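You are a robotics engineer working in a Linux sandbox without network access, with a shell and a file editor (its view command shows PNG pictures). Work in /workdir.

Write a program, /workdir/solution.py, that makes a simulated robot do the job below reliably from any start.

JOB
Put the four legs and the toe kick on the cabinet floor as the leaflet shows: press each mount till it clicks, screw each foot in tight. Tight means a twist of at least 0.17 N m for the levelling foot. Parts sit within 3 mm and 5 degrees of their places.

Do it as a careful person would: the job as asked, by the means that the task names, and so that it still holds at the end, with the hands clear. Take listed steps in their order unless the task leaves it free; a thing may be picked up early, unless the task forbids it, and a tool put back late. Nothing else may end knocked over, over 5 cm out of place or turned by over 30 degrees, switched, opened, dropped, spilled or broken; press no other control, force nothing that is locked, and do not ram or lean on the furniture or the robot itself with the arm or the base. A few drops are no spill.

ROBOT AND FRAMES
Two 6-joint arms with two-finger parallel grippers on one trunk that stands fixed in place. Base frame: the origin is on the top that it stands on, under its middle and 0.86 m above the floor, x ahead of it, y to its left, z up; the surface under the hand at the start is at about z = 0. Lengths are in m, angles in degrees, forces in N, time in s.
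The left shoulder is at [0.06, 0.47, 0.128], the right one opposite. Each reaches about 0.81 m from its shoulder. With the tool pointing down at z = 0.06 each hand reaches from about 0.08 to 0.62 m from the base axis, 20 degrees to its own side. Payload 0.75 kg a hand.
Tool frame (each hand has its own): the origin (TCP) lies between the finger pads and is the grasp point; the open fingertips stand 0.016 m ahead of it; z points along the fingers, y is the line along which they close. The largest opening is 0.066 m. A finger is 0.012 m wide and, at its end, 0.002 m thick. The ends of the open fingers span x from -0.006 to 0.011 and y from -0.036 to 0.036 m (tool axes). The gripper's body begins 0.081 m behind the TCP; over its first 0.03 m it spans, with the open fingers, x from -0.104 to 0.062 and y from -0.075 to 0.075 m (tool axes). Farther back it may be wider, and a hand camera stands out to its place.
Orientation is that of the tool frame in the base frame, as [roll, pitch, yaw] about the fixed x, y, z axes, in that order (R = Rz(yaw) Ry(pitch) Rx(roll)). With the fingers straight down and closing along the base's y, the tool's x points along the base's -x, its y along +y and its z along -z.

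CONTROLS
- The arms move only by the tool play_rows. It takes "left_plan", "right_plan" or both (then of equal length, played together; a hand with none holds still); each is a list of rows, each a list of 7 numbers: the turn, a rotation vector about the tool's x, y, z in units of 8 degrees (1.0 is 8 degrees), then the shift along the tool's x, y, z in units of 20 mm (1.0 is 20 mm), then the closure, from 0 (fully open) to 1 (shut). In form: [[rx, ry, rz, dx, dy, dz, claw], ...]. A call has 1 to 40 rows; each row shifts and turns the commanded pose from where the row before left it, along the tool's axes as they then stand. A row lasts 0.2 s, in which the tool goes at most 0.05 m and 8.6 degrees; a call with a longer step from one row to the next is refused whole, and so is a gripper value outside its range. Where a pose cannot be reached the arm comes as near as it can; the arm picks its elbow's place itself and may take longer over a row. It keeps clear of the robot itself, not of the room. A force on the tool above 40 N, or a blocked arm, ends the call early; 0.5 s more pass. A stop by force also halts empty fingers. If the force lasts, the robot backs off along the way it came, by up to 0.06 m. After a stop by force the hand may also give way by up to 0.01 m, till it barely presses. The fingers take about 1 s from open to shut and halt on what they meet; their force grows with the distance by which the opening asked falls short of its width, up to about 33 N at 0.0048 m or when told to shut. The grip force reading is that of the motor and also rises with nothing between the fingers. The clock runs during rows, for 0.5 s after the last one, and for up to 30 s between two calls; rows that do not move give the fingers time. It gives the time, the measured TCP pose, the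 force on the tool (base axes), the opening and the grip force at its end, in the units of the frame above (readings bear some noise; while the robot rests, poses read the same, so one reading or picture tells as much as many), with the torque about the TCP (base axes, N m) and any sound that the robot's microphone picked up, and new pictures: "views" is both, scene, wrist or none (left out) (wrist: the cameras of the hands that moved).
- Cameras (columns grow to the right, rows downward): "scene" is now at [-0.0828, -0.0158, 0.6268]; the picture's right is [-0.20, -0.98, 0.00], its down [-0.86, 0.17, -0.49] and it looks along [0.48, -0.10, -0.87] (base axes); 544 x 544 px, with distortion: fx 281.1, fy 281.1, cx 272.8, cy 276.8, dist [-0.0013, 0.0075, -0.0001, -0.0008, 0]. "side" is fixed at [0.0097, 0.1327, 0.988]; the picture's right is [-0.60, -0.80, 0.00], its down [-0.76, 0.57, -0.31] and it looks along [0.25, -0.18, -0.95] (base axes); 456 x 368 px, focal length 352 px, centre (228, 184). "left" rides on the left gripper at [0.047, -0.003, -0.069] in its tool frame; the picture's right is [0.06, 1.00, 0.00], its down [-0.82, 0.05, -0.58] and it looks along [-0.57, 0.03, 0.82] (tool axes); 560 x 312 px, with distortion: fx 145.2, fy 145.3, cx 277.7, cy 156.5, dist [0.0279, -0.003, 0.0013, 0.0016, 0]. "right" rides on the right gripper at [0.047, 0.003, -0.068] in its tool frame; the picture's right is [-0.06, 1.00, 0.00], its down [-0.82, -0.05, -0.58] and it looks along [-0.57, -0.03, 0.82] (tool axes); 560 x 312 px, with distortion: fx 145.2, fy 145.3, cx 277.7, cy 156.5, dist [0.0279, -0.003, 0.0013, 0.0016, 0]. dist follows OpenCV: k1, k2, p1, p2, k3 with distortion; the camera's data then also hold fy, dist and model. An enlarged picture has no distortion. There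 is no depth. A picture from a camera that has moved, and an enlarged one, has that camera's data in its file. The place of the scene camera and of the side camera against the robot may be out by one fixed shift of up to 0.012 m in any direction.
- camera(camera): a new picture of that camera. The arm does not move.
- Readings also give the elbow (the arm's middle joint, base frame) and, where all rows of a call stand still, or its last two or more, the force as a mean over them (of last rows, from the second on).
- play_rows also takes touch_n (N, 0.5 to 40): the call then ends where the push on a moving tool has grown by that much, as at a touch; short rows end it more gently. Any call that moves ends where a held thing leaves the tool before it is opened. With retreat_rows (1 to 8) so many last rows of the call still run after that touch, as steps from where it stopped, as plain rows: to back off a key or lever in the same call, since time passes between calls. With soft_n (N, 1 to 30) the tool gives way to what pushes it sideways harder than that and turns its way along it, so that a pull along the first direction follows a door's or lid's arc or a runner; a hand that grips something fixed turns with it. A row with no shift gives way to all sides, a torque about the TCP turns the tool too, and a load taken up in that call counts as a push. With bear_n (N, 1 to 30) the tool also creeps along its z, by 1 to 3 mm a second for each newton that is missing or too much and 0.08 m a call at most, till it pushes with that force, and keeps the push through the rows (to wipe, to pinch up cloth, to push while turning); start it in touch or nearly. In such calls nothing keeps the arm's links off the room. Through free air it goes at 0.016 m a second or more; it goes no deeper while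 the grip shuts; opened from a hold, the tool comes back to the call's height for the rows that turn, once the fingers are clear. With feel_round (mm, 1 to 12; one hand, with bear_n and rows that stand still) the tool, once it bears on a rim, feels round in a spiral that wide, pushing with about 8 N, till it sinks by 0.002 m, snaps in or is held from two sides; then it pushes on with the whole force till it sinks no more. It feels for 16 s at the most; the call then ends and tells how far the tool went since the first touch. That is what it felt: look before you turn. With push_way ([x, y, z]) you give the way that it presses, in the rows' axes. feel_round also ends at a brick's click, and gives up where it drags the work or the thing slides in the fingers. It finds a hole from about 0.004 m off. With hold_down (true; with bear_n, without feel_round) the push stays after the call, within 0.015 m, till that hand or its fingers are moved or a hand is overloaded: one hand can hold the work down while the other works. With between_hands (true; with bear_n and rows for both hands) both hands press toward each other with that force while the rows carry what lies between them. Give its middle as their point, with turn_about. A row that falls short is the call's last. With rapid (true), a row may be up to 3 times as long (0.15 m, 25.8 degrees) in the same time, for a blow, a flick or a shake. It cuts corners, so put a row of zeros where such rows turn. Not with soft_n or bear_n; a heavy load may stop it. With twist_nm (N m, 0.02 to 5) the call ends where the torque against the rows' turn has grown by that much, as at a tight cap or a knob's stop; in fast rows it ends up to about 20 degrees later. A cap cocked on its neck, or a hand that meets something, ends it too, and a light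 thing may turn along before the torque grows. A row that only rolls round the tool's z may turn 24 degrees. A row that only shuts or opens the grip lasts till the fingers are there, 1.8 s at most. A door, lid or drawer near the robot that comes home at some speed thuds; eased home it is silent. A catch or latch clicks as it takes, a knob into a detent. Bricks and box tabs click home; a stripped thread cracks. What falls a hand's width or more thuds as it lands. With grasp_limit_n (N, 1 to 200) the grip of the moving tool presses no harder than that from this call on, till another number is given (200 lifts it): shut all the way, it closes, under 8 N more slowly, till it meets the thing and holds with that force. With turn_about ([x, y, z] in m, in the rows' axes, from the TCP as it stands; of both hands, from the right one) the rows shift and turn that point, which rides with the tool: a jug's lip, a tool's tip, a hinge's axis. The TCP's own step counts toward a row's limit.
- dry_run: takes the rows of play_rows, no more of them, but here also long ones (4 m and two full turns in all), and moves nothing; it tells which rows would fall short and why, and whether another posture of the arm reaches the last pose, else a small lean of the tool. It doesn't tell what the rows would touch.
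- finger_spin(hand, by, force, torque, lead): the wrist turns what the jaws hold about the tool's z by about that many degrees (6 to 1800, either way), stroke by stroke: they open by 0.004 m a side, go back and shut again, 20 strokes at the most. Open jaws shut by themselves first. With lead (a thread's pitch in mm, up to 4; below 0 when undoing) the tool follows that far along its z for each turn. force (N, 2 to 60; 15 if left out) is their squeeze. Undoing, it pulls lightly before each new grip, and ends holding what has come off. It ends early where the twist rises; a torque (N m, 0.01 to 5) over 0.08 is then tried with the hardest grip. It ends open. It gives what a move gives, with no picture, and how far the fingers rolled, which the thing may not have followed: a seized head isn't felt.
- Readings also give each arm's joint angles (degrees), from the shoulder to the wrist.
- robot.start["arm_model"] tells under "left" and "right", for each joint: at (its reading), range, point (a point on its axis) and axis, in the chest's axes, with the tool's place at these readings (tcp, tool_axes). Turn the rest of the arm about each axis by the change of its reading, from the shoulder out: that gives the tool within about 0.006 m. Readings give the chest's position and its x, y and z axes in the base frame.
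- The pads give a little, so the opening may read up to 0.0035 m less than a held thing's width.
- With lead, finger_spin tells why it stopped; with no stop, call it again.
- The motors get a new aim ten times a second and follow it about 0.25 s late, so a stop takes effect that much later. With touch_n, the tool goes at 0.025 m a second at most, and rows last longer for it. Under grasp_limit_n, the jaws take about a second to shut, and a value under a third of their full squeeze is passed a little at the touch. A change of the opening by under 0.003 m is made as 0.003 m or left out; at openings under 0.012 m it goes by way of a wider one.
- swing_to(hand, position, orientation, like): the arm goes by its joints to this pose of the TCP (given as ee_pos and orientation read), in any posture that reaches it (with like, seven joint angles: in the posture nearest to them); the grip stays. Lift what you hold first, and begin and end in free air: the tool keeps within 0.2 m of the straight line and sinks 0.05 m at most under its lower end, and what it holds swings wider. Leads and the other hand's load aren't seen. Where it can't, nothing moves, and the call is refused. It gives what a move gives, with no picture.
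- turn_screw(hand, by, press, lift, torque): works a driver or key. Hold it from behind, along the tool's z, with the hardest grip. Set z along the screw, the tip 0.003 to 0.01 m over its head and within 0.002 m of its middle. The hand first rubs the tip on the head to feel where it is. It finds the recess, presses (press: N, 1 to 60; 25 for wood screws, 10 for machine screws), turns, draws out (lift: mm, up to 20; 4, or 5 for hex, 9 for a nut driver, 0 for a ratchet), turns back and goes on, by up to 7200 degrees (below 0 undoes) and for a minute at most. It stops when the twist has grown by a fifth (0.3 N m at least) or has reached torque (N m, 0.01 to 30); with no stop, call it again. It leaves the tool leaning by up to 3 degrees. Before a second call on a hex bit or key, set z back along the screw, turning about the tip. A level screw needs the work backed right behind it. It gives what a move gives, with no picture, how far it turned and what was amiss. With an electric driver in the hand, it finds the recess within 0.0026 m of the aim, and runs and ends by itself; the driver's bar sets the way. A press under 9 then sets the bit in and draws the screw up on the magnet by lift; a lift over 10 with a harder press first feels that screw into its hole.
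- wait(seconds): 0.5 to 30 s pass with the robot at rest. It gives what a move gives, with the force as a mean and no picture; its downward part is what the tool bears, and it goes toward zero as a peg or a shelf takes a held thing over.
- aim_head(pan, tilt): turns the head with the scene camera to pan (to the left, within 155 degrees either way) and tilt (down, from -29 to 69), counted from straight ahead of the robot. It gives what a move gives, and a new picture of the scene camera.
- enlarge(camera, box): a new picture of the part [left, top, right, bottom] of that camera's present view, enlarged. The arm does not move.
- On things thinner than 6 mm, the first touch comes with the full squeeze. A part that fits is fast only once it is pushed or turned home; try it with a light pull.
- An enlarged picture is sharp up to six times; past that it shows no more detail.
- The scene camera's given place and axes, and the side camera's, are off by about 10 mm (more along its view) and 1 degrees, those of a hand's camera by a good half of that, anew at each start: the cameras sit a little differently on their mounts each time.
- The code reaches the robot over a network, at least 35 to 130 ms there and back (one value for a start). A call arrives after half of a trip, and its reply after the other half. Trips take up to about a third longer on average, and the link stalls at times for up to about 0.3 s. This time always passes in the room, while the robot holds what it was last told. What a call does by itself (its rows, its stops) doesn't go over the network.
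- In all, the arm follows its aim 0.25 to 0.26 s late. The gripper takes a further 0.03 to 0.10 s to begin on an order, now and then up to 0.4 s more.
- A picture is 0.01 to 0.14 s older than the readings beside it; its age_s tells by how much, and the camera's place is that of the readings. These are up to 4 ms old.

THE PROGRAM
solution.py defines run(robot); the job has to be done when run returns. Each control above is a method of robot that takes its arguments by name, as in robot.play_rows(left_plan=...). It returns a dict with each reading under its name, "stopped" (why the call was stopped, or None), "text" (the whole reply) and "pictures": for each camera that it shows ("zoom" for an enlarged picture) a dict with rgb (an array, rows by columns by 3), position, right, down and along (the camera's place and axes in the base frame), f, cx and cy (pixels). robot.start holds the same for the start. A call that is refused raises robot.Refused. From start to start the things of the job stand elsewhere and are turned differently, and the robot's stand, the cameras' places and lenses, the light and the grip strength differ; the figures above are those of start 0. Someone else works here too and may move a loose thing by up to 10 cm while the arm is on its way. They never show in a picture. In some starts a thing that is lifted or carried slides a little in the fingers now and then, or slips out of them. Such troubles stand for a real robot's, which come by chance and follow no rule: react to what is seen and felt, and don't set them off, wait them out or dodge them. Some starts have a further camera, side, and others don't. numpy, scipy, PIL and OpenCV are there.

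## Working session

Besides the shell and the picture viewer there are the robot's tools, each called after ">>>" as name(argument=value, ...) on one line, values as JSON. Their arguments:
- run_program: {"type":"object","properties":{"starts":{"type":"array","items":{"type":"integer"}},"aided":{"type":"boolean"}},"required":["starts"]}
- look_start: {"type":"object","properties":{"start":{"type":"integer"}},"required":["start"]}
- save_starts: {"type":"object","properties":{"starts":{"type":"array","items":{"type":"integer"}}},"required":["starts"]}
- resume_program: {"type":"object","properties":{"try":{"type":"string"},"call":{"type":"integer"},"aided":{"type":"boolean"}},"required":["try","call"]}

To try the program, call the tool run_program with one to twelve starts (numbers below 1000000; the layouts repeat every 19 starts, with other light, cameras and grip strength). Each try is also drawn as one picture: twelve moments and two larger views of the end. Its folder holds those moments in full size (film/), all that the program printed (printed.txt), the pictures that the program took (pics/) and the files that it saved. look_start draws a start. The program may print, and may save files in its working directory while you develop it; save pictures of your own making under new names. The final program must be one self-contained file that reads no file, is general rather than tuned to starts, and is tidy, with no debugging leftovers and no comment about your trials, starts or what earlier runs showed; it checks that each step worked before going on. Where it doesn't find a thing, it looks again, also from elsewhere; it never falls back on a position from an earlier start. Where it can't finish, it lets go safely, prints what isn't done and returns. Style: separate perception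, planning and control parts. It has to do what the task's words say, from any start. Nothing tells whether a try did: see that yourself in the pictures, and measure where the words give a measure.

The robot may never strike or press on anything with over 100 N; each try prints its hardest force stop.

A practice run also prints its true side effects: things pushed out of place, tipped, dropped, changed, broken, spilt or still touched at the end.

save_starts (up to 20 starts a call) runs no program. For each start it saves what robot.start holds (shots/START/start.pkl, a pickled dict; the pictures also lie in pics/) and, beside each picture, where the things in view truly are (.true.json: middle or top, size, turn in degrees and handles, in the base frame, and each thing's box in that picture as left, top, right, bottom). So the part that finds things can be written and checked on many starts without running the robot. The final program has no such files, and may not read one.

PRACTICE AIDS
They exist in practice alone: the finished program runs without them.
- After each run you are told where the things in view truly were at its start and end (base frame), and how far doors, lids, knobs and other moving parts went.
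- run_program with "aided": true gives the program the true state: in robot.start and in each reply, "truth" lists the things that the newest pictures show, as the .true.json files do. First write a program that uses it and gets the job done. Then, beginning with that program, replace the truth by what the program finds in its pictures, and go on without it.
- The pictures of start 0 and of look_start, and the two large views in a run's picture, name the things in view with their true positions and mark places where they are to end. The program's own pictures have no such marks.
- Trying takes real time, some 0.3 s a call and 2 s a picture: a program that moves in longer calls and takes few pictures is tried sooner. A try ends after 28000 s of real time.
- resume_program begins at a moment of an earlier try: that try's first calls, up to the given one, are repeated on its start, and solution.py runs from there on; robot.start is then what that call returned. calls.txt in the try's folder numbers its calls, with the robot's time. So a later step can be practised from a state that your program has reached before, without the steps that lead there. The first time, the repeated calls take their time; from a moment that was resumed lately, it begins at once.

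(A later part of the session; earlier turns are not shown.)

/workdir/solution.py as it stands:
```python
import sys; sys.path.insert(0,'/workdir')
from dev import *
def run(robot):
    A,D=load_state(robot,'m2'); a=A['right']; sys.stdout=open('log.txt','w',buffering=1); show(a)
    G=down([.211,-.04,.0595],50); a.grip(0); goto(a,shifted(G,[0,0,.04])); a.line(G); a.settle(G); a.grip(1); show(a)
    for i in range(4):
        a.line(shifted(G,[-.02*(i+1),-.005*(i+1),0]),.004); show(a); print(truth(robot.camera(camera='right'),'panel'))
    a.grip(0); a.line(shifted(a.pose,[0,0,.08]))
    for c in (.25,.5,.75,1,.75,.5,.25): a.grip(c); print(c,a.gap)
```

```bash
cd /workdir && cat src/00* src/10_geometry.py src/20_shapes.py 2>/dev/null
```

```text
"""Fits four legs and the toe kick to the cabinet floor, as the leaflet shows."""
import cv2
import numpy as np
from scipy.optimize import least_squares
from scipy.spatial.transform import Rotation

# ----------------------------------------------------------------------------
# Geometry
# ----------------------------------------------------------------------------

rad, deg, norm = np.radians, np.degrees, np.linalg.norm
UP = np.array([0.0, 0.0, 1.0])


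def rot(vector):
    return Rotation.from_rotvec(vector).as_matrix()


def rotvec(matrix):
    return Rotation.from_matrix(matrix[:3, :3]).as_rotvec()


def rot_y(angle):
    c, s = np.cos(angle), np.sin(angle)
    return np.array([[c, 0, s], [0, 1, 0], [-s, 0, c]])


def rot_z(angle):
    c, s = np.cos(angle), np.sin(angle)
    return np.array([[c, -s, 0], [s, c, 0], [0, 0, 1]])


def frame(rotation=None, place=(0, 0, 0)):
    pose = np.eye(4)
    pose[:3, 3] = place
    if rotation is not None:
        pose[:3, :3] = rotation
    return pose


def inverse(pose):
    return frame(pose[:3, :3].T, -pose[:3, :3].T @ pose[:3, 3])


def apply(pose, points):
    return np.asarray(points) @ pose[:3, :3].T + pose[:3, 3]


def unit(vector):
    return vector / (norm(vector, axis=-1, keepdims=True) + 1e-12)


def shifted(pose, offset):
    return frame(pose[:3, :3], pose[:3, 3] + offset)


def twisted(pose, twist):
    """The pose shifted by twist[:3] and turned about its own origin by twist[3:]."""
    return frame(rot(twist[3:]) @ pose[:3, :3], pose[:3, 3] + twist[:3])


def difference(pose, other):
    """The twist that takes other to pose."""
    return np.r_[pose[:3, 3] - other[:3, 3], rotvec(pose[:3, :3] @ other[:3, :3].T)]


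def aligning(axis, target):
    """The smallest rotation that takes one direction into another."""
    normal = np.cross(axis, target)
    if norm(normal) < 1e-9:
        normal = np.cross(axis, [1.0, 0.3, 0.0]) * 1e-9
    return rot(normal / norm(normal) * np.arctan2(norm(np.cross(axis, target)), axis @ target))


def angle_between(a, b):
    return deg(np.arccos(np.clip(unit(a) @ unit(b), -1, 1)))


def tilt_of(pose):
    return angle_between(pose[:3, 2], UP)


def yaw_of(pose):
    return np.arctan2(pose[1, 0], pose[0, 0])


def circle(radius, z, count, centre=(0, 0), start=0.0, end=2 * np.pi):
    """Points and tangents of a level circle or arc."""
    a = start + (np.arange(count) + 0.5) * (end - start) / count
    points = np.c_[centre[0] + radius * np.cos(a), centre[1] + radius * np.sin(a), np.full(count, z)]
    return points, np.c_[-np.sin(a), np.cos(a), np.zeros(count)]


def segment(a, b, count):
    """Points and tangents of a straight line."""
    a, b = np.array(a, float), np.array(b, float)
    share = (np.arange(count) + 0.5) / count
    return a + share[:, None] * (b - a), np.tile(unit(b - a), (count, 1))


# ----------------------------------------------------------------------------
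# Shapes of the things
# ----------------------------------------------------------------------------

MAT_Z, PANEL_Z = 0.014, 0.032
WHITE, BLUE, MAT, WOOD, DARK, GREY, DISC = range(7)


class Ring:
    """A cylinder about the z axis, hollow where bore is not zero."""

    def __init__(self, radius, low, high, bore=0.0, centre=(0, 0)):
        self.radius, self.low, self.high, self.bore = radius, low, high, bore
        self.centre = np.array(centre, float)

    def distance(self, points):
        radial = norm(points[..., :2] - self.centre, axis=-1)
        side = np.maximum(radial - self.radius, self.bore - radial if self.bore else -1)
        end = np.maximum(points[..., 2] - self.high, self.low - points[..., 2])
        return np.hypot(np.maximum(side, 0), np.maximum(end, 0)) + np.minimum(np.maximum(side, end), 0)

    def hides(self, points, eye, skin=0.0002):
        way, flat = eye - points, points[:, :2] - self.centre
        rise = np.where(abs(way[:, 2]) < 1e-9, 1e-9, way[:, 2])
        ends = (np.array([[self.low + skin], [self.high - skin]]) - points[:, 2]) / rise
        first, last = np.maximum(ends.min(0), 0), np.minimum(ends.max(0), 1)
        nearest = -(flat * way[:, :2]).sum(1) / ((way[:, :2] ** 2).sum(1) + 1e-12)
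        radial = [norm(flat + t[:, None] * way[:, :2], axis=1)
                  for t in (np.clip(nearest, first, last), first, last)]
        return ((first < last) & (radial[0] < self.radius - skin)
                & (np.maximum(radial[1], radial[2]) > self.bore + skin))


class Block:
    """A convex solid: the points p with normals @ p <= limits."""

    def __init__(self, normals, limits):
        size = norm(np.array(normals, float), axis=1)
        self.normals, self.limits = np.array(normals) / size[:, None], np.array(limits) / size

    @classmethod
    def box(cls, low, high):
        return cls(np.r_[np.eye(3), -np.eye(3)], np.r_[high, -np.array(low)])

    def distance(self, points):
        return (points @ self.normals.T - self.limits).max(-1)

    def hides(self, points, eye, skin=0.0002):
        rate = (eye - points) @ self.normals.T
        rate = np.where(abs(rate) < 1e-9, 1e-9, rate)
        crossing = (self.limits - skin - points @ self.normals.T) / rate
        return np.where(rate < 0, crossing, 0).max(1).clip(0) < np.where(rate > 0, crossing, 1).min(1).clip(None, 1)


class Shape:
    """A solid made of pieces, with lines that show as edges and coloured spots on its skin."""

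    def __init__(self, name, pieces, lines=(), skin=None):
        self.name, self.pieces, self.lines, self.skin = name, pieces, list(lines), skin or {}
        self.points = np.concatenate([line[0] for line in self.lines] + list(self.skin.values()) + [np.empty((0, 3))])

    def distance(self, points):
        return np.min([piece.distance(points) for piece in self.pieces], 0)

    def hides(self, points, eye):
        return np.any([piece.hides(points, eye) for piece in self.pieces], 0)

    def contours(self, eye):
        """Further lines that depend on where the eye is."""
        return []

    def edges(self, eye):
        lines = self.lines + self.contours(eye)
        points, tangents = (np.concatenate([line[k] for line in lines]) for k in (0, 1))
        signs = np.concatenate([np.full(len(line[0]), line[2] if len(line) > 2 else 0) for line in lines])
        seen = ~self.hides(points, eye)
        return points[seen], tangents[seen], signs[seen]

    def spots(self, eye):
        """The spots of the skin that the eye sees, and their colours."""
        points = np.concatenate(list(self.skin.values()))
        colours = np.concatenate([np.full(len(spots), colour) for colour, spots in self.skin.items()])
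        seen = ~self.hides(points, eye)
        return points[seen], colours[seen]


class Body:
    """A shape at a pose."""

    def __init__(self, shape, pose):
        self.shape, self.pose = shape, pose

    @property
    def place(self):
        return self.pose[:3, 3]

    @property
    def axis(self):
        return self.pose[:3, 2]

    @property
    def points(self):
        return apply(self.pose, self.shape.points)

    def distance(self, points):
        return self.shape.distance(apply(inverse(self.pose), points))

    def hides(self, points, eye):
        back = inverse(self.pose)
        return self.shape.hides(apply(back, points), apply(back, eye))


def outline(half_x, half_y, z, count, centre=(0, 0)):
    """The four sides of a level rectangle, anticlockwise from the one at +y."""
    corners = np.c_[centre + np.array([[1, 1], [-1, 1], [-1, -1], [1, -1]]) * [half_x, half_y], np.full(4, z)]
    return [segment(a, b, count) for a, b in zip(corners, np.roll(corners, -1, 0))]


def rings(*sizes):
    """Points on level circles, given as radius and height."""
    return np.concatenate([circle(r, z, int(4 + 500 * r), start=100 * z, end=100 * z + 2 * np.pi)[0] for r, z in sizes])


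def lattice(xs, ys, zs):
    return np.stack(np.meshgrid(xs, ys, zs, indexing='ij'), -1).reshape(-1, 3)


class Panel(Shape):
    """The cabinet floor: origin in the middle of its top, y toward the blue stripe."""

    HALF = np.array([0.14, 0.12])
    STRIPE = (0.094, 0.110)
    HOLES = np.array([[0.1, 0.045, 0], [-0.1, 0.045, 0], [0.1, -0.08, 0], [-0.1, -0.08, 0]])

    def __init__(self):
        lines = [(*segment([0.135, self.STRIPE[1], 0], [-0.135, self.STRIPE[1], 0], 30), 1),
                 (*segment([-0.135, self.STRIPE[0], 0], [0.135, self.STRIPE[0], 0], 30), 1)]
        lines += [(*circle(0.008, 0, 20, hole[:2]), 1) for hole in self.HOLES]
        super().__init__('panel', [Block.box([*-self.HALF, -0.018], [*self.HALF, 0])], lines)
        self.sides = outline(*self.HALF, 0, 40)

    def contours(self, eye):
        """The outline of the top; a long side that faces the eye is as white as the top."""
        return [(points, tangents, -1) for k, (points, tangents) in enumerate(self.sides)
                if k % 2 or (eye - points[0]) @ np.cross(tangents[0], UP) < 0]

    def plan(self, x, y):
        """What speaks for each colour at these places of the panel's plane."""
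        beyond = np.maximum(abs(x) - self.HALF[0], abs(y) - self.HALF[1])
        stripe = (beyond < 0) & (y > self.STRIPE[0]) & (y < self.STRIPE[1])
        return {WHITE: 1.0 * (beyond < 0) - stripe - (beyond > 0) * (beyond < 0.03), BLUE: 3.0 * stripe}


class Board(Shape):
    """The kit board: origin in the middle of its mat, x toward the leaflet."""

    HALF = np.array([0.17, 0.3])
    RIM = 0.006
    HOLDERS = ((-0.132, 0.197, 0.012), (-0.078, 0.258, 0.012), (0.084, 0.197, 0.022), (0.138, 0.258, 0.022))

    def __init__(self):
        x, y = self.HALF
        pieces = [Block.box([-x, -y, -MAT_Z], [x, y, 0])]
        lines = [(*side, 1) for side in outline(x - 0.003, y - self.RIM, 0, 50)]
        for side in (-1, 1):
            middle = side * (y - self.RIM / 2)
            pieces.append(Block.box([-x, middle - self.RIM / 2, 0], [x, middle + self.RIM / 2, 0.022]))
            for along, across, height in self.HOLDERS:
                place = np.array([along, side * across, 0])
                pieces.append(Block.box(place - [0.017, 0.017, 0], place + [0.017, 0.017, height]))
                lines += outline(0.017, 0.017, height, 5, place[:2])
        super().__init__('board', pieces, lines)

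    def plan(self, x, y):
        beyond = np.maximum(abs(x) - self.HALF[0], abs(y) - self.HALF[1])
        return {MAT: 1.0 * (beyond < 0) - (beyond > 0) * (beyond < 0.03), WOOD: -0.5 * (beyond < -0.01)}


class Kick(Shape):
    """The toe kick: origin at half height between the clips' middles, y toward its board."""

    FACE, BACK, half = 0.031, 0.043, 0.04
    CLIP = (0.0025, 0.0165)

    def __init__(self):
        face, back, top = self.FACE, self.BACK, self.half
        pieces, lines, dark = [Block.box([-0.14, face, -top], [0.14, back, top])], [], []
        for y in (face, back):
            lines += [segment([-0.138, y, z], [0.138, y, z], 36) for z in (-top, top)]
            lines += [segment([x, y, -0.038], [x, y, 0.038], 10) for x in (-0.14, 0.14)]
        lines += [segment([x, face, top], [x, back, top], 4) for x in (-0.14, 0.14)]
        for x in (-0.1, 0.1):
            pieces += [Ring(0.0192, *self.CLIP, 0.0156, (x, 0)),
                       Block.box([x - 0.007, 0.018, self.CLIP[0]], [x + 0.007, face, self.CLIP[1]]),
                       Block.box([x - 0.018, face - 0.0035, -0.002], [x + 0.018, face, 0.021])]
            lines += [circle(r, z, 20, (x, 0), -0.7, np.pi + 0.7) for r in (0.0156, 0.0192) for z in self.CLIP]
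            lines += [segment([x - 0.016, y, z], [x + 0.016, y, z], 8) for y, z in ((face, 0.021), (face - 0.0035, -0.002))]
            lines += [segment([x + u, face - 0.002, 0], [x + u, face - 0.002, 0.019], 6) for u in (-0.018, 0.018)]
            dark.append(lattice(x + np.array([-0.012, 0, 0.012]), [face - 0.0035], [0.004, 0.018]))
        white = lattice(np.r_[-0.13, np.linspace(-0.06, 0.06, 5), 0.13], [face, back], [-0.025, 0, 0.032])
        super().__init__('toe kick', pieces, lines, {WHITE: white, DARK: np.concatenate(dark)})


class Turned(Shape):
    """A round part, with its origin in its middle and z up as it is to be fitted."""

    def __init__(self, name, pieces, rims, skin):
        super().__init__(name, pieces, [circle(r, z, int(12 + 1600 * r)) for r, z in rims], skin)
        self.half = max(piece.high for piece in pieces)

    def contours(self, eye):
        lines, facing, away = [], np.arctan2(eye[1], eye[0]), norm(eye[:2])
        for piece in self.pieces:
            if away > 1.05 * piece.radius:
                for turn in (-1, 1):
                    a = facing + turn * np.arccos(piece.radius / away)
                    x, y = piece.radius * np.cos(a), piece.radius * np.sin(a)
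                    count = int(2 + 400 * (piece.high - piece.low))
                    lines.append(segment([x, y, piece.low + 0.001], [x, y, piece.high - 0.001], count))
        return lines


PANEL, BOARD, KICK = Panel(), Board(), Kick()
MOUNT = Turned('mount',
               [Ring(0.0075, -0.0195, -0.009), Ring(0.028, -0.0088, -0.0038), Ring(0.02, -0.0038, 0.0188, 0.0151)],
               [(0.0075, -0.0195), (0.028, -0.0088), (0.028, -0.0038), (0.02, 0.0188), (0.0151, 0.0173)],
               {GREY: rings((0.024, -0.0038), (0.024, -0.0088), (0.014, -0.0088), (0.02, 0.002), (0.02, 0.012),
                            (0.0175, 0.0188), (0.0075, -0.014))})
TUBE = Turned('tube', [Ring(0.0148, -0.0393, 0.0393, 0.0098)],
              [(0.0148, -0.0393), (0.0148, 0.0393), (0.0098, 0.038), (0.0098, -0.038)],
              {DARK: rings(*((0.0148, z) for z in np.linspace(-0.034, 0.034, 6)), (0.012, 0.0393), (0.012, -0.0393))})
FOOT = Turned('foot', [Ring(0.009, -0.016, 0.002), Ring(0.0252, 0.002, 0.0147)],
              [(0.009, -0.016), (0.0252, 0.002), (0.0252, 0.0147), (0.0211, 0.016)],
              {DARK: rings((0.0252, 0.008), (0.0232, 0.0147), (0.02, 0.002), (0.013, 0.002), (0.009, -0.008)),
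               DISC: rings((0.017, 0.016), (0.009, 0.016))})
LEAFLET = Shape('leaflet', [Block([[-1, 0, 0.727], [0, 1, 0], [0, -1, 0], [0, 0, 1], [1, 0, 0]],
                                  [-0.205, 0.25, 0.25, 0.255, 0.42])])
ROOM = Shape('table and mast', [Block([UP], [0]), Ring(0.045, 0, 0.02, centre=(0.03, 0)),
                                Ring(0.022, 0, 0.15, centre=(0.02, 0)), Ring(0.035, 0.15, 0.7, centre=(-0.01, 0))])
```

```bash
cd /workdir && cat src/30_kinematics.py src/40_edges.py
```

```text
# ----------------------------------------------------------------------------
# Kinematics
# ----------------------------------------------------------------------------

SIDES = {'left': -1, 'right': 1}
ELBOW_OFFSET, UPPER_ARM, FOREARM, HAND = 0.05955, 0.3, 0.3, 0.1997
JOINT_LOW = rad([-170, -100, 16, -170, -100, -171])
JOINT_HIGH = rad([170, 68, 170, 170, 123, 171])


class Kinematics:
    """One arm, as its motors read it and, once calibrated, as it truly stands."""

    def __init__(self, side):
        self.shoulder = np.array([0.06, -0.47 * SIDES[side], 0.128])
        self.offsets = np.zeros(6)
        self.shift = np.zeros(3)
        self.camera = None

    def links(self, joints):
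        """Places of elbow and wrist, and the pose of the tool, as the motors read them."""
        upper = rot_z(joints[0]) @ rot_y(joints[1])
        fore = upper @ rot_y(joints[2])
        hand = fore @ rot_z(joints[3]) @ rot_y(joints[4]) @ rot_z(joints[5])
        elbow = self.shoulder + upper @ [ELBOW_OFFSET, 0, UPPER_ARM]
        wrist = elbow + FOREARM * fore[:, 2]
        return elbow, wrist, frame(hand, wrist + HAND * hand[:, 2])

    def read_pose(self, joints):
        return self.links(joints)[2]

    def read_joints(self, pose, twist=0.0):
        """Joints for a pose as read, with the forearm's twist as near to the given one as can be."""
        wrist = pose[:3, 3] - HAND * pose[:3, 2] - self.shoulder
        upper, bend = np.hypot(ELBOW_OFFSET, UPPER_ARM), np.arctan2(ELBOW_OFFSET, UPPER_ARM)
        cosine = (wrist @ wrist - upper ** 2 - FOREARM ** 2) / (2 * upper * FOREARM)
        if abs(cosine) > 1:
            return None
        elbow = np.arccos(cosine)
        waist = np.arctan2(wrist[1], wrist[0])
        shoulder = (np.arctan2(np.hypot(wrist[0], wrist[1]), wrist[2]) - bend
                    - np.arctan2(FOREARM * np.sin(elbow), upper + FOREARM * cosine))
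        rest = (rot_z(waist) @ rot_y(shoulder + elbow + bend)).T @ pose[:3, :3]
        flip = 1 if rest[0, 2] * np.cos(twist) + rest[1, 2] * np.sin(twist) >= 0 else -1
        return np.array([waist, shoulder, elbow + bend, np.arctan2(flip * rest[1, 2], flip * rest[0, 2]),
                         flip * np.arccos(np.clip(rest[2, 2], -1, 1)),
                         np.arctan2(flip * rest[2, 1], -flip * rest[2, 0])])

    def pose(self, joints):
        return shifted(self.read_pose(joints + self.offsets), self.shift)

    def joints(self, pose, twist=0.0):
        """Joint readings that bring the tool truly to the pose, or None."""
        joints = self.read_joints(shifted(pose, -self.shift), twist)
        if joints is None:
            return None
        joints = joints - self.offsets
        return joints if (joints > JOINT_LOW).all() and (joints < JOINT_HIGH).all() else None

    def calibrate(self, sightings):
        """Fits joint offsets and camera mount to pairs of joints and true camera poses.

        Returns each sighting's miss in metres."""
        nominal = self.camera
        spread = np.r_[[0.02] * 3, [0.05] * 3, [0.008] * 3, [0.012] * 3, 0.012, 0.012, 0.002]

        def misses(x):
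            mount = twisted(nominal, x[6:12])
            return np.array([difference(shifted(self.read_pose(q + x[:6]), x[12:]) @ mount, seen)
                             for q, seen in sightings]) * [1, 1, 1, 0.2, 0.2, 0.2]

        best = least_squares(lambda x: np.r_[misses(x).ravel() / 0.0004, x / spread],
                             np.zeros(15), loss='soft_l1', x_scale=spread).x
        miss = norm(misses(best), axis=1)
        self.offsets, self.shift, self.camera = best[:6], best[12:], twisted(nominal, best[6:12])
        return miss


# ----------------------------------------------------------------------------
# Perception: pictures and fitting shapes to their edges
# ----------------------------------------------------------------------------

def camera_pose(data):
    u, _, v = np.linalg.svd(np.column_stack([data['right'], data['down'], data['along']]))
    return frame(u @ v, data['position'])


class Picture:
    """A picture without distortion and the pose that it was taken from."""

    def __init__(self, data, pose=None):
        self.rgb = np.asarray(data['rgb'])
        self.smooth = cv2.GaussianBlur(self.rgb.astype(np.float32), (0, 0), 0.9)
        self.size = np.array(self.rgb.shape[1::-1])
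        self.focal = data['f']
        self.centre = np.array([data['cx'], data['cy']]) - 0.5
        self.pose = camera_pose(data) if pose is None else pose

    @property
    def eye(self):
        return self.pose[:3, 3]

    def local(self, points):
        return (points - self.eye) @ self.pose[:3, :3]

    def project(self, points):
        local = self.local(points)
        return self.centre + self.focal * local[..., :2] / np.maximum(local[..., 2:], 1e-3)

    def holds(self, pixels, margin=3):
        return ((pixels > margin) & (pixels < self.size - 1 - margin)).all(-1)

    def rays(self, pixels):
        flat = (np.asarray(pixels, float) - self.centre) / self.focal
        return np.concatenate([flat, np.ones(flat.shape[:-1] + (1,))], -1) @ self.pose[:3, :3].T

    def on_level(self, pixels, z):
        rays = self.rays(pixels)
        return self.eye + rays * (z - self.eye[2]) / rays[..., 2:]

    def colours(self, pixels):
        grid = pixels.reshape(len(pixels), -1, 2).astype(np.float32)
        found = cv2.remap(self.smooth, grid, None, cv2.INTER_LINEAR, borderMode=cv2.BORDER_REPLICATE)
        return found.reshape(pixels.shape[:-1] + (3,))

    def edges_near(self, points, tangents, signs, reach):
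        """Finds the edge next to each point, within reach pixels.

        A sign of 1 asks for an edge that is darker to the left of the tangent."""
        pixels = self.project(points)
        along = unit(self.project(points + 1e-4 * tangents) - pixels)
        across = np.c_[-along[:, 1], along[:, 0]]
        steps = np.arange(-reach - 2, reach + 3)
        grid = (pixels[:, None, None] + steps[None, :, None, None] * across[:, None, None]
                + np.array([-1.5, 0, 1.5])[None, None, :, None] * along[:, None, None])
        profile = np.sqrt(self.colours(grid).mean(2) + 8)
        slope = (profile[:, 2:] - profile[:, :-2]) / 2
        strength = np.where(slope.sum(2) * signs[:, None] < 0, 0, norm(slope, axis=2))
        before, here, after = strength[:, :-2], strength[:, 1:-1], strength[:, 2:]
        offsets = steps[2:-2] + 0.5 * (before - after) / np.minimum(before - 2 * here + after, -1e-6)
        merit = np.where((here >= before) & (here > after),
                         np.sqrt(here) * np.exp(-0.5 * (offsets / (0.8 * reach + 0.5)) ** 2), 0)
        pick = np.arange(len(points)), merit.argmax(1)
        found = merit[pick] > 0
        return pixels + across * np.where(found, offsets[pick], 0)[:, None], across, here[pick] * found


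def stitch(wide, tiles, focal):
    """Joins enlarged pictures into one, each brought to the brightness of the wide picture."""
    corners = np.array([(np.array([u, v]) - tile.centre) * focal / tile.focal
                        for tile in tiles for u, v in ((0, 0), tile.size - 1)])
    centre, size = -corners.min(0), np.ptp(corners, axis=0).astype(int)

    def resampled(picture, values, border):
        scale = focal / picture.focal
        warp = np.c_[scale * np.eye(2), centre - scale * picture.centre]
        return cv2.warpAffine(values, warp, tuple(int(n) for n in size), borderMode=border)

    coarse = resampled(wide, wide.rgb.astype(np.float32), cv2.BORDER_REPLICATE)
    total, weights = coarse * 1e-4, np.full(coarse.shape[:2], 1e-4, np.float32)
    for tile in tiles:
        fine = resampled(tile, tile.rgb.astype(np.float32), cv2.BORDER_REPLICATE)
        ramps = [np.minimum(np.arange(n), np.arange(n)[::-1]).clip(0, 20) / 20 for n in tile.size[::-1]]
        weight = resampled(tile, np.outer(*ramps).astype(np.float32), cv2.BORDER_CONSTANT)
        fair = (weight > 0.5) & (fine.max(2) < 240) & (coarse.min(2) > 25) & (fine.min(2) > 25)
        gain = np.median(coarse[fair] / fine[fair], 0) if fair.sum() > 100 else 1
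        total += fine * gain * weight[..., None]
        weights += weight
    rgb = (total / weights[..., None]).clip(0, 255).astype(np.uint8)
    return Picture({'rgb': rgb, 'f': focal, 'cx': centre[0] + 0.5, 'cy': centre[1] + 0.5}, wide.pose)


FREE = np.array([0.03, 0.03, 0.03, 0.5, 0.5, 0.5])


def fit_pose(shape, pose, pictures, reaches, spread=FREE, occluders=()):
    """Moves a shape until its edges lie on those in the pictures.

    The edges are sought within each of the reaches (m) in turn. Returns the pose,
    the share of its visible edges that were matched, and their number."""
    prior, share, count = pose, 0.0, 0
    for reach in reaches:
        matches, sought = [], 0
        for picture in pictures:
            points, tangents, signs = shape.edges(apply(inverse(pose), picture.eye))
            world = apply(pose, points)
            seen = picture.holds(picture.project(world)) & (picture.local(world)[:, 2] > 0.02)
            for body in occluders:
                seen[seen] = ~body.hides(world[seen], picture.eye)
            if seen.sum() < 3:
                continue
            scale = picture.focal / np.median(picture.local(world[seen])[:, 2])
            pixels, across, strength = picture.edges_near(
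                world[seen], tangents[seen] @ pose[:3, :3].T, signs[seen], int(np.clip(reach * scale, 2, 60)))
            weight = np.clip((strength - 0.04) / 0.12, 0, 1)
            matches.append((picture, points[seen], pixels, across, weight, max(0.25 * reach * scale, 0.35)))
            sought += seen.sum()
        if not matches:
            return prior, 0.0, 0
        for _ in range(4):
            normal = np.diag(1 / spread ** 2)
            pull = -normal @ difference(pose, prior)
            count = 0
            for picture, points, pixels, across, weight, sigma in matches:
                world = apply(pose, points)
                local = picture.local(world)
                miss = ((picture.project(world) - pixels) * across).sum(1) / sigma
                gradient = np.c_[across, -(across * local[:, :2]).sum(1) / local[:, 2]]
                gradient = gradient @ picture.pose[:3, :3].T * picture.focal / (local[:, 2:] * sigma)
                jacobian = np.c_[gradient, np.cross(world - pose[:3, 3], gradient)]
                trust = 0.25 * weight / (1 + (miss / 1.5) ** 2) ** 2
                normal = normal + jacobian.T @ (jacobian * trust[:, None])
                pull = pull - jacobian.T @ (trust * miss)
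                count += ((abs(miss) < 2.5) & (weight > 0.3)).sum()
            pose = twisted(pose, np.linalg.solve(normal, pull))
        share = count / sought
    return pose, share, count
```

```bash
cd /workdir && cat src/50_finding.py src/70_arm.py
```

```text
# ----------------------------------------------------------------------------
# Perception: finding things in a view of the whole table
# ----------------------------------------------------------------------------

# Middle and spread of log brightness, log red/green and log blue/green, measured against white.
PALETTE = {WHITE: ((-0.08, 0.0, 0.0), (0.17, 0.04, 0.045)),
           BLUE: ((-0.9, -0.47, 0.58), (0.4, 0.15, 0.15)),
           MAT: ((-1.15, -0.11, -0.04), (0.22, 0.05, 0.04)),
           WOOD: ((-0.6, 0.15, -0.32), (0.4, 0.07, 0.1)),
           DARK: ((-2.05, -0.05, 0.05), (0.33, 0.12, 0.12)),
           GREY: ((-0.9, -0.08, 0.075), (0.33, 0.05, 0.04)),
           DISC: ((-0.52, -0.04, 0.03), (0.16, 0.04, 0.04))}
WORK_AREA = np.array([[0.04, -0.5], [0.68, 0.5]])
DIRECTIONS = 8


def attitudes(shape):
    """Ways in which a shape may be turned, spread evenly."""
    if shape is KICK:
        return [rot_z(a) for a in rad(np.arange(0, 360, 5))]
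    step, steepest = (15, 90) if shape is TUBE else (22.5, 180)
    return [rot_z(a) @ rot_y(tilt) for tilt in rad(np.arange(0, steepest + 1, step))
            for a in np.linspace(0, 2 * np.pi, max(1, round(360 / step * np.sin(tilt))), endpoint=False)]


class Overview:
    """A picture of the table, halved in size and sorted into colours and edge directions."""

    def __init__(self, picture):
        self.picture = picture
        small = picture.smooth[::2, ::2]
        self.size = np.array(small.shape[1::-1])
        near = picture.project(lattice(np.arange(0.1, 0.5, 0.005), np.arange(-0.3, 0.3, 0.005), [PANEL_Z]))
        samples = picture.colours(near[picture.holds(near)][None])[0]
        white = np.median(samples[samples.min(1) >= np.percentile(samples.min(1), 85)], 0)
        logs = np.log((small + 4) / (white + 4))
        traits = np.dstack([logs.mean(2), logs[..., 0] - logs[..., 1], logs[..., 2] - logs[..., 1]])
        odds = np.array([np.exp(-0.5 * (((traits - np.float32(middle)) / np.float32(spread)) ** 2).sum(2))
                         for middle, spread in PALETTE.values()])
        self.colours = odds / (odds.sum(0) + 0.003)
        self.colours[GREY] = self.colours[DISC] = self.colours[GREY] + self.colours[DISC]
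        slopes = [cv2.Sobel(np.sqrt(small / white), cv2.CV_32F, *order) / 8 for order in ((1, 0), (0, 1))]
        strongest = (slopes[0] ** 2 + slopes[1] ** 2).argmax(2)[..., None]
        across, down = (np.take_along_axis(slope, strongest, 2)[..., 0] for slope in slopes)
        strength, angle = np.minimum(np.hypot(across, down) / 0.025, 1), np.arctan2(down, across)
        edges = [cv2.blur(cv2.dilate(strength * np.cos(angle - k * np.pi / DIRECTIONS) ** 8, np.ones((3, 3))), (3, 3))
                 for k in range(DIRECTIONS)]
        self.maps = np.concatenate([self.colours, np.array(edges, np.float32)])

    def pixels(self, points):
        return self.picture.project(points) / 2

    def look_up(self, layers, pixels):
        at = np.clip(np.rint(pixels).astype(int), 0, self.size - 1)
        return self.maps[layers, at[..., 1], at[..., 0]]

    def flat_thing(self, shape, z, yaws):
        """The level pose at which the shape's plan best matches the colours."""
        cell = 0.005
        xs, ys = (np.arange(low - 0.1, high + 0.1, cell) for low, high in WORK_AREA.T)
        pixels = self.pixels(lattice(xs, ys, [z])).reshape(len(xs), len(ys), 2)
        span = np.arange(-70, 71) * cell
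        offsets = lattice(span, span, [0]).reshape(len(span), len(span), 3)
        best = (-np.inf, None)
        for yaw in yaws:
            local = offsets @ rot_z(yaw)
            score = sum(cv2.filter2D(self.look_up(colour, pixels), -1, weight, borderType=cv2.BORDER_CONSTANT)
                        for colour, weight in shape.plan(local[..., 0], local[..., 1]).items())
            i, j = np.unravel_index(score.argmax(), score.shape)
            if score[i, j] > best[0]:
                best = score[i, j], frame(rot_z(yaw), [xs[i], ys[j], z])
        return best[1]

    def guesses(self, shape, count):
        """Rough poses at which the shape's colours and edges show, a few for each promising place."""
        height = MAT_Z + 0.8 * shape.half
        pixels = lattice(np.arange(0, self.size[0], 2), np.arange(0, self.size[1], 2), [0])[:, :2].astype(int)
        places = self.picture.on_level(2 * pixels, height)
        likely = cv2.blur(sum(self.colours[colour] for colour in shape.skin), (17, 17))[pixels[:, 1], pixels[:, 0]]
        keep = ((places[:, :2] > WORK_AREA[0]) & (places[:, :2] < WORK_AREA[1])).all(1)
        keep &= (likely > 0.4) | (shape is KICK)
        pixels, places = pixels[keep], places[keep]
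        turns = attitudes(shape)
        scores = np.zeros((len(pixels), len(turns)), np.float32)
        cells = (places[:, :2] // 0.12) @ [1, 100]
        for cell in np.unique(cells):
            here = cells == cell
            for k, turn in enumerate(turns):
                scores[here, k] = self.match(shape, frame(turn, places[here].mean(0)), pixels[here])
        found = []
        for _ in range(count if len(scores) else 0):
            spot = scores.max(1).argmax()
            near = np.flatnonzero(norm(places - places[spot], axis=1) < 0.018)
            for k in np.argsort(-scores[near].max(0))[:3]:
                found.append(frame(turns[k], places[near[scores[near, k].argmax()]]))
            scores[near] = 0
        return found

    def match(self, shape, pose, pixels):
        """How well the shape, looking as it does at this pose, matches at each of the pixels."""
        eye, middle = apply(inverse(pose), self.picture.eye), self.pixels(pose[:3, 3])
        points, tangents = (values[::2] for values in shape.edges(eye)[:2])
        lines = self.pixels(apply(pose, points))
        along = self.pixels(apply(pose, points + 1e-4 * tangents)) - lines
        directions = np.rint(np.arctan2(along[:, 0], -along[:, 1]) * DIRECTIONS / np.pi).astype(int) % DIRECTIONS
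        spots, colours = shape.spots(eye)
        stride = np.array([1, self.size[0]])

        def mean(layers, at):
            offsets = layers * self.size.prod() + np.rint(at - middle).astype(int) @ stride
            return self.maps.take((pixels @ stride)[:, None] + offsets, mode='clip').mean(1)

        return mean(len(PALETTE) + directions, lines) * mean(colours, self.pixels(apply(pose, spots)))

    def colour_share(self, body, occluders):
        """The share of the body's skin that shows the right colour, and the share that is in sight."""
        spots, colours = body.shape.spots(apply(inverse(body.pose), self.picture.eye))
        spots = apply(body.pose, spots)
        seen = ~np.any([other.hides(spots, self.picture.eye) for other in occluders] + [np.zeros(len(spots))], 0)
        right = self.look_up(colours, self.pixels(spots))
        shares = [right[seen & (colours == colour)] for colour in body.shape.skin]
        return min([share.mean() for share in shares if len(share) > 3], default=0), seen.mean()


def resting(shape, pose, eye, grounds):
    """The pose, moved along the line of sight until the shape rests on the highest ground under it."""
    ray = pose[:3, 3] - eye
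    for ground in grounds:
        points = apply(pose, shape.points)
        lowest = points[points[:, 2].argmin()]
        shift = ray * (ground.place[2] - lowest[2]) / ray[2]
        if ground.shape.pieces[0].distance(apply(inverse(ground.pose), lowest + shift)) < 0.002:
            break
    return shifted(pose, shift)


def overlap(body, other):
    """Whether two bodies take up the same room."""
    return (norm(body.place - other.place) < 0.024 or (other.distance(body.points) < -0.001).mean() > 0.12
            or (body.distance(other.points) < -0.001).mean() > 0.12)


def find_parts(overview, wanted, grounds, known):
    """Finds loose things, up to the wanted number of each shape; the surest come first."""
    picture, spread = overview.picture, np.r_[0.02, 0.02, 0.002, 0.3, 0.3, 0.3]

    def judged(body, occluders, reaches):
        pose, share, _ = fit_pose(body.shape, body.pose, [picture], reaches, spread, occluders)
        body = Body(body.shape, resting(body.shape, pose, picture.eye, grounds))
        colour, in_sight = overview.colour_share(body, occluders)
        return share * colour * in_sight ** 0.3, body

    rated = [judged(Body(shape, resting(shape, pose, picture.eye, grounds)), known, (0.006, 0.004, 0.0025, 0.0015))
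             for shape, count in wanted.items() if count for pose in overview.guesses(shape, 2 * count + 4)]
    found = []
    while rated:
        quality, best = max(rated, key=lambda pair: pair[0])
        if quality < 0.25:
            break
        rated = [pair for pair in rated if pair[1] is not best]
        if sum(body.shape is best.shape for body in found) < wanted[best.shape] and not any(
                overlap(best, other) for other in known + found):
            best.quality = quality
            found.append(best)
            rated = [judged(body, known + found, (0.003, 0.0015)) if best.hides(body.points, picture.eye).any()
                     else (quality, body) for quality, body in rated if not overlap(body, best)]
    return found


# ----------------------------------------------------------------------------
# Control: moving an arm
# ----------------------------------------------------------------------------

DEAD_BAND = rad([0.20, 0.62, 0.55, 0.25, 0.12, 0.32])
STIFFNESS = np.array([43.0, 265.0, 227.0, 10.0, 37.0, 10.4])


class Arm:
    """Moves one arm along joint paths and makes up for the friction in its joints."""

    def __init__(self, robot, side):
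        self.robot, self.side = robot, side
        self.model = Kinematics(side)
        self.claw = 0.0
        self.heading = np.zeros(6)
        self.take(robot.start)
        self.aim = self.joints.copy()
        self.model.camera = inverse(self.read_pose) @ camera_pose(robot.start['pictures'][side])

    def take(self, reply):
        self.reply = reply
        turn = Rotation.from_euler('xyz', self.reading('orientation'), degrees=True)
        self.read_pose = frame(turn.as_matrix(), self.reading('ee_pos'))
        sign = SIDES[self.side]
        coarse = rad(self.reading('joint angles'))[[0, 1, 3, 4, 5, 6]] * [sign, 1, 1, sign, 1, sign]
        fine = self.model.read_joints(self.read_pose, coarse[3])
        self.joints = fine if fine is not None and abs(fine - coarse).max() < rad(0.6) else coarse
        return reply

    def reading(self, name):
        return self.reply[f'{self.side}_{name}']

    @property
    def pose(self):
        return self.model.pose(self.joints)

    @property
    def gap(self):
        return self.reading('finger_gap')

    def play(self, rows, **options):
        return self.take(self.robot.play_rows(**{f'{self.side}_plan': rows}, **options))

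    def rows(self, aims):
        """Rows that lead the command through the given joint aims."""
        rows, last = [], self.model.read_pose(self.aim)
        for aim in aims:
            pose = self.model.read_pose(aim)
            turn, shift = rotvec(last[:3, :3].T @ pose[:3, :3]), pose[:3, 3] - last[:3, 3]
            count = int(max(1, np.ceil(norm(shift) / 0.048), np.ceil(deg(norm(turn)) / 8.4)))
            for k in range(count):
                local = (last[:3, :3] @ rot(turn * k / count)).T @ shift
                rows.append([float(x) for x in (*deg(turn) / 8 / count, *local / 0.02 / count, self.claw)])
            last = pose
        return rows

    def command(self, aims, **options):
        """Plays joint aims; tells whether they were played to the end."""
        rows = self.rows(aims)
        for first in range(0, len(rows), 40):
            reply = self.play(rows[first:first + 40], **options)
            if reply['stopped'] or any('out of reach' in key for key in reply):
                self.forget_aim()
                return False
        self.aim = aims[-1].copy()
        return True

    def forget_aim(self):
        self.aim, self.heading = self.joints.copy(), np.zeros(6)

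    def follow(self, path, **options):
        """Follows a joint path, each joint's aim leading by its dead band."""
        aims, turned_at = [], self.joints.copy()
        lead = self.aim - self.joints - DEAD_BAND * self.heading
        for joints in path:
            travel = joints - turned_at
            moved = (abs(travel) > rad(0.12)) | (travel * self.heading > 0)
            self.heading = np.where(moved, np.sign(travel), self.heading)
            turned_at = np.where(moved, joints, turned_at)
            aims.append(joints + lead + DEAD_BAND * self.heading)
        return self.command(aims + aims[-1:], **options)

    def sweep(self, goal, speed=0.035):
        """Goes to a posture in a straight line of the joints, easing in and out."""
        start = self.joints
        way = norm(self.model.read_pose(goal)[:3, 3] - self.read_pose[:3, 3])
        count = int(np.ceil(1.5 * max(way / speed, deg(abs(goal - start).max()) / 8, 0.5)))
        share = np.arange(1, count + 1) / count
        arrived = self.follow([start + (goal - start) * s * s * (3 - 2 * s) for s in share])
        if arrived and way > 0.05:
            self.aim = self.joints + DEAD_BAND * self.heading
        return arrived

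    def line(self, goal, speed=0.01, **options):
        """Goes straight to a pose, speed metres a row."""
        start = self.pose
        twist = difference(goal, start)
        count = int(np.ceil(max(norm(twist[:3]) / speed, deg(norm(twist[3:])) / 5, 1)))
        path = [self.model.joints(twisted(start, twist * (k + 1) / count)) for k in range(count)]
        if any(joints is None for joints in path):
            return False
        return self.follow(path, **options)

    def settle(self, goal, tolerance=0.0006, tries=6):
        """Nudges the joints until the tool is at the pose; returns the miss."""
        for _ in range(tries):
            miss = difference(goal, self.pose)
            if norm(miss[:3]) < tolerance and deg(norm(miss[3:])) < 1.0:
                break
            wanted = goal if deg(norm(miss[3:])) > 0.8 else None
            error = self.model.joints(goal) - self.joints if wanted is not None else self.shift_error(miss[:3])
            heading = np.where(abs(error) > rad(0.03), np.sign(error), 0)
            slack = abs(heading - self.heading) * heading * DEAD_BAND * 0.6
            self.heading = np.where(heading != 0, heading, self.heading)
            aim = self.aim + slack + error * abs(heading)
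            if not self.command([aim, aim]):
                break
        return norm(goal[:3, 3] - self.pose[:3, 3])

    def jacobian(self):
        here = self.pose
        return np.column_stack([difference(self.model.pose(self.joints + 1e-4 * step), here) / 1e-4
                                for step in np.eye(6)])

    def push(self, force, steps=5, **options):
        """Adds a force at the tool by moving each aim as far as its joint gives."""
        change = self.jacobian()[:3].T @ force / STIFFNESS
        aims = [self.aim + change * (k + 1) / steps for k in range(steps)]
        return self.command(aims + aims[-1:] * 2, **options)

    def shift_error(self, shift):
        """The turns of the three big joints that shift the tool."""
        jacobian = self.jacobian()[:3, :3]
        return np.r_[np.linalg.solve(jacobian.T @ jacobian + 1e-4 * np.eye(3), jacobian.T @ shift), 0, 0, 0]

    def grip(self, claw, **options):
        self.claw = float(claw)
        return self.play([[0, 0, 0, 0, 0, 0, self.claw]], **options)

    def picture(self, box):
        data = self.robot.enlarge(camera=self.side, box=[int(x) for x in box])['pictures']['zoom']
        return Picture(data, self.pose @ self.model.camera)
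```

```bash
cd /workdir && cat dev.py t8.py build.py
```

```text
from core import *
import pickle,os
from PIL import Image
np.set_printoptions(suppress=True,precision=2,linewidth=200)
def down(p,yaw=0,pitch=0,roll=0): return frame(rot_z(rad(yaw))@rot_y(np.pi)@rot_y(rad(pitch))@rot([rad(roll),0,0]),p)
def calposes(m,side,c):
    sh=m.shoulder[:2]; az=np.arctan2(*(c[:2]-sh)[::-1]); out=[]
    for spin,pitch,roll,z in [(0,0,0,.21),(80,0,0,.17),(70,22,-18,.17),(0,32,0,.16),(-70,22,18,.17),(-85,0,0,.17),(-20,-18,0,.19)]:
        R=rot_z(az)@rot_y(-rad(pitch))@rot([rad(roll),0,0])@rot_y(np.pi)@rot_z(rad(spin*SIDES[side]))
        look=R@[-.2,0,1]; p=np.r_[c[:2],.032]-look/-look[2]*(z+.069-.032)-R@[.047,0,-.069]
        p[0]=np.clip(p[0],.15,.40); p[2]=z
        for k in range(40):
            q=m.read_joints(frame(R,p))
            if q is not None and q[2]>rad(35): break
            p[:2]+=(sh-p[:2])/norm(sh-p[:2])*.01
        out.append(q)
    return out
def park(a): return a.model.read_joints(down([0.24,-0.42*SIDES[a.side],0.28],16*SIDES[a.side]))
def overlay(pic,bodies,occ=(),scale=2,gamma=.7):
    im=cv2.resize((255*(pic.rgb/255.)**gamma).astype(np.uint8),None,fx=scale,fy=scale,interpolation=cv2.INTER_CUBIC)
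    for k,b in enumerate(bodies):
        P=apply(b.pose,b.shape.edges(apply(inverse(b.pose),pic.eye))[0]); ok=pic.local(P)[:,2]>.01
        for o in occ: ok&=~o.hides(P,pic.eye)
        for u,v in pic.project(P[ok]):
            if abs(u)<5000 and abs(v)<5000: cv2.circle(im,(int(round((u+.5)*scale-.5)),int(round((v+.5)*scale-.5))),1,((255,0,0),(0,255,0),(0,255,255),(255,255,0))[k%4],-1)
    return im
def tile(ims,cols,out='/workdir/view/a.png'):
    h=max(i.shape[0] for i in ims); w=max(i.shape[1] for i in ims); W=np.zeros((h*((len(ims)+cols-1)//cols),w*cols,3),np.uint8)
    for k,i in enumerate(ims): W[k//cols*h:k//cols*h+i.shape[0],k%cols*w:k%cols*w+i.shape[1]]=i
    Image.fromarray(W).save(out)
def show(a,tag=''):
    r=a.reply;h=a.side; T=a.pose
    print(tag,'t',r['time'],'p',T[:3,3]*1000,'z',deg(T[:2,2]),'F',r[h+'_ft_force'],r[h+'_wrist_torque'],'gap',r[h+'_finger_gap'],r[h+'_grasp_force'],r['stopped'],{k:v for k,v in r.items() if not k.startswith(('left_','right_','chest','head')) and k not in('text','time','stopped','pictures','truth','arm_model') and 'joints allow' not in k} or '')
def dev_calibrate(a,Tp):
    S=[]; corr=np.eye(4)
    for q in calposes(a.model,a.side,Tp[:3,3]):
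        a.sweep(q); pics=[a.picture(b) for b in ([0,0,560,312],[130,0,430,167])]; nom=pics[0].pose; best=None
        for k in range(5):
            c=corr@frame(rot(np.random.randn(3)*.04*(k>0)))
            for p in pics: p.pose=nom@c
            T,sh,n=fit_pose(PANEL,Tp,pics,(.02,.012,.006,.003,.001,.0005),np.r_[[.05]*3,[.1]*3])
            if best is None or n>best[0]: best=(n,sh,Tp@inverse(T)@pics[0].pose)
            if sh>.6: break
        if best[0]>150: S.append((a.joints,best[2])); corr=inverse(nom)@best[2]
    print(a.side,'cal',a.model.calibrate(S)*1000,deg(a.model.offsets),a.model.shift*1000,a.model.camera[:3,3]*1000)
def truth(r,name): return [t for t in r['truth'] if name in t['name']]
def save_state(arms,name,**k): pickle.dump(dict(arms={h:{x:getattr(a,x) for x in('model','claw','heading','aim')} for h,a in arms.items()},**k),open('/workdir/st_%s.pkl'%name,'wb'))
def load_state(robot,name):
    D=pickle.load(open('/workdir/st_%s.pkl'%name,'rb')); arms={}
    for h,d in D['arms'].items():
        a=Arm.__new__(Arm); a.robot=robot; a.side=h; a.__dict__.update(d); a.take(robot.start); arms[h]=a
    return arms,D
class Rec:
    def __init__(s): s.L=[]
    def __call__(s,a,tag,boxes=([0,0,560,312],[190,90,370,190])):
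        pics=[a.picture(b) for b in boxes]
        for p in pics: p.smooth=None
        s.L.append(dict(tag=tag,side=a.side,pose=a.pose,gap=a.gap,pics=pics,truth=a.reply.get('truth'))); pickle.dump(s.L,open('rec.pkl','wb'))
def loadrec(d):
    L=pickle.load(open('/workdir/runs/%s/rec.pkl'%d,'rb'))
    for e in L:
        for p in e['pics']: p.smooth=cv2.GaussianBlur(p.rgb.astype(np.float32),(0,0),.9)
    return L
def goto(a,T):
    a.sweep(a.model.joints(T)); m=a.settle(T); return m
import glob
def survey(k): return pickle.load(open([f for f in glob.glob('/workdir/runs/00[678]_start%d/log.pkl'%k)][0],'rb'))
def dev_pick(a,G,rec=None,up=.09):
    goto(a,shifted(G,[0,0,up])); a.line(shifted(G,[0,0,.03])); a.settle(shifted(G,[0,0,.03]))
    if rec: rec(a,'hover')
    a.line(G,.006); a.settle(G,.001); a.grip(1)
    if rec: rec(a,'grip')
    a.line(shifted(G,[0,0,up]))
def dev_over(a,G,rec=None,up=.06):
    goto(a,shifted(G,[0,0,up])); a.line(shifted(G,[0,0,.004])); a.settle(shifted(G,[0,0,.004]))
    if rec: rec(a,'over')
def holdpose(c,az,p,z=.098,back=.004):
    R=rot_z(rad(az))@rot_y(rad(90+p)); return frame(R,np.r_[c[:2],z]-R[:,2]*back)
def snap(robot,p,name,w=110,cam='scene'):
    d=robot.camera(camera=cam)['pictures'][cam]; u,v=Picture(d).project(np.array(p)); n=d['rgb'].shape
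    u=int(np.clip(u-w/2,0,n[1]-w-1)); v=int(np.clip(v-w/2,0,n[0]-w-1))
    z=robot.enlarge(camera=cam,box=[u,v,u+w,v+w])['pictures']['zoom']; Image.fromarray((255*(z['rgb']/255.)**.6).astype(np.uint8)).save(name+'.png')
import json
def alltruth(k):
    T=list(survey(k)['truth'])
    for f in glob.glob('/workdir/shots/%d/pics/*.true.json'%k):
        J=json.load(open(f)); J=J if isinstance(J,list) else [v for v in J.values() if isinstance(v,list) and v and isinstance(v[0],dict)][0]
        for t in J:
            if not any(t['name']==u['name'] and norm(np.array(t['centre'])-u['centre'])<.01 for u in T): T.append(t)
    return T
def mosaics():
    M=pickle.load(open('/workdir/mos.pkl','rb'))
    for k in M:
        p=M[k]; yield k,Picture(dict(rgb=p.rgb,f=p.focal,cx=p.centre[0]+.5,cy=p.centre[1]+.5),p.pose)
from dev import *
import time,sys
ks=[int(x) for x in sys.argv[1:]] or range(19); ims=[]
for k,p in mosaics():
    if k not in ks: continue
    T=alltruth(k); t0=time.time(); O=Overview(p)
    G=O.flat_thing(PANEL,PANEL_Z,rad(np.arange(0,360,3)))
    F,sh,n=fit_pose(PANEL,G,[p],(.02,.012,.006,.003,.0015,.001),np.r_[[.03]*3,[.04]*3])
    t=[t for t in T if 'panel' in t['name']][0]; Tp=frame(rot_z(rad(t['yaw'])),np.r_[t['centre'][:2],.032]); e=difference(F,Tp); p.pose=Tp@inverse(F)@p.pose
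    G=O.flat_thing(BOARD,MAT_Z,rad(np.arange(-30,31,2)))
    B,bs,n=fit_pose(BOARD,G,[p],(.012,.006,.003,.002),np.r_[.02,.02,.0003,.001,.001,.05],[Body(PANEL,Tp)])
    b=[t for t in T if 'board' in t['name']][0]
    print(k,'panel %.2f'%sh,e[:3]*1000//1,'%.1f'%deg(e[5]),'board %.2f'%bs,(B[:2,3]-b['centre'][:2])*1000,'%.1f'%(deg(yaw_of(B))-90-b['yaw']),'t %.1f'%(time.time()-t0),end=' ')
    grounds=[Body(PANEL,Tp),Body(BOARD,B),Body(ROOM,np.eye(4))]
    found=find_parts(O,{KICK:1,MOUNT:4,TUBE:4,FOOT:4},grounds,[]); print('t %.1f'%(time.time()-t0),len(found),'minq %.2f'%min(f.quality for f in found))
    for f in found:
        c=f.place if f.shape is not KICK else apply(f.pose,[0,.0145,0])
        t=min([t for t in T if f.shape.name in t['name']],key=lambda t:norm(c-t['centre'])); d=(c-t['centre'])*1000; dt=tilt_of(f.pose)-t['tilt']
        if f.shape is TUBE: dt=min(tilt_of(f.pose),180-tilt_of(f.pose))-min(t['tilt'],180-t['tilt'])
        if norm(d)>7 or abs(dt)>8 or f.quality<.5: print('    ',f.shape.name,'q %.2f'%f.quality,t['centre'],t['tilt'],d.round(),'dtilt %.0f'%dt)
    ims.append(overlay(p,found+grounds[:2],scale=1,gamma=.8))
if len(ims)<3: tile([i[:800,150:1800] for i in ims],1)
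import glob,sys
src=''.join(open(f).read() for f in sorted(glob.glob('/workdir/src/*.py'))).rstrip()+'\n'
open('/workdir/core.py','w').write(src)
if len(sys.argv)>1: open('/workdir/solution.py','w').write(src)
```

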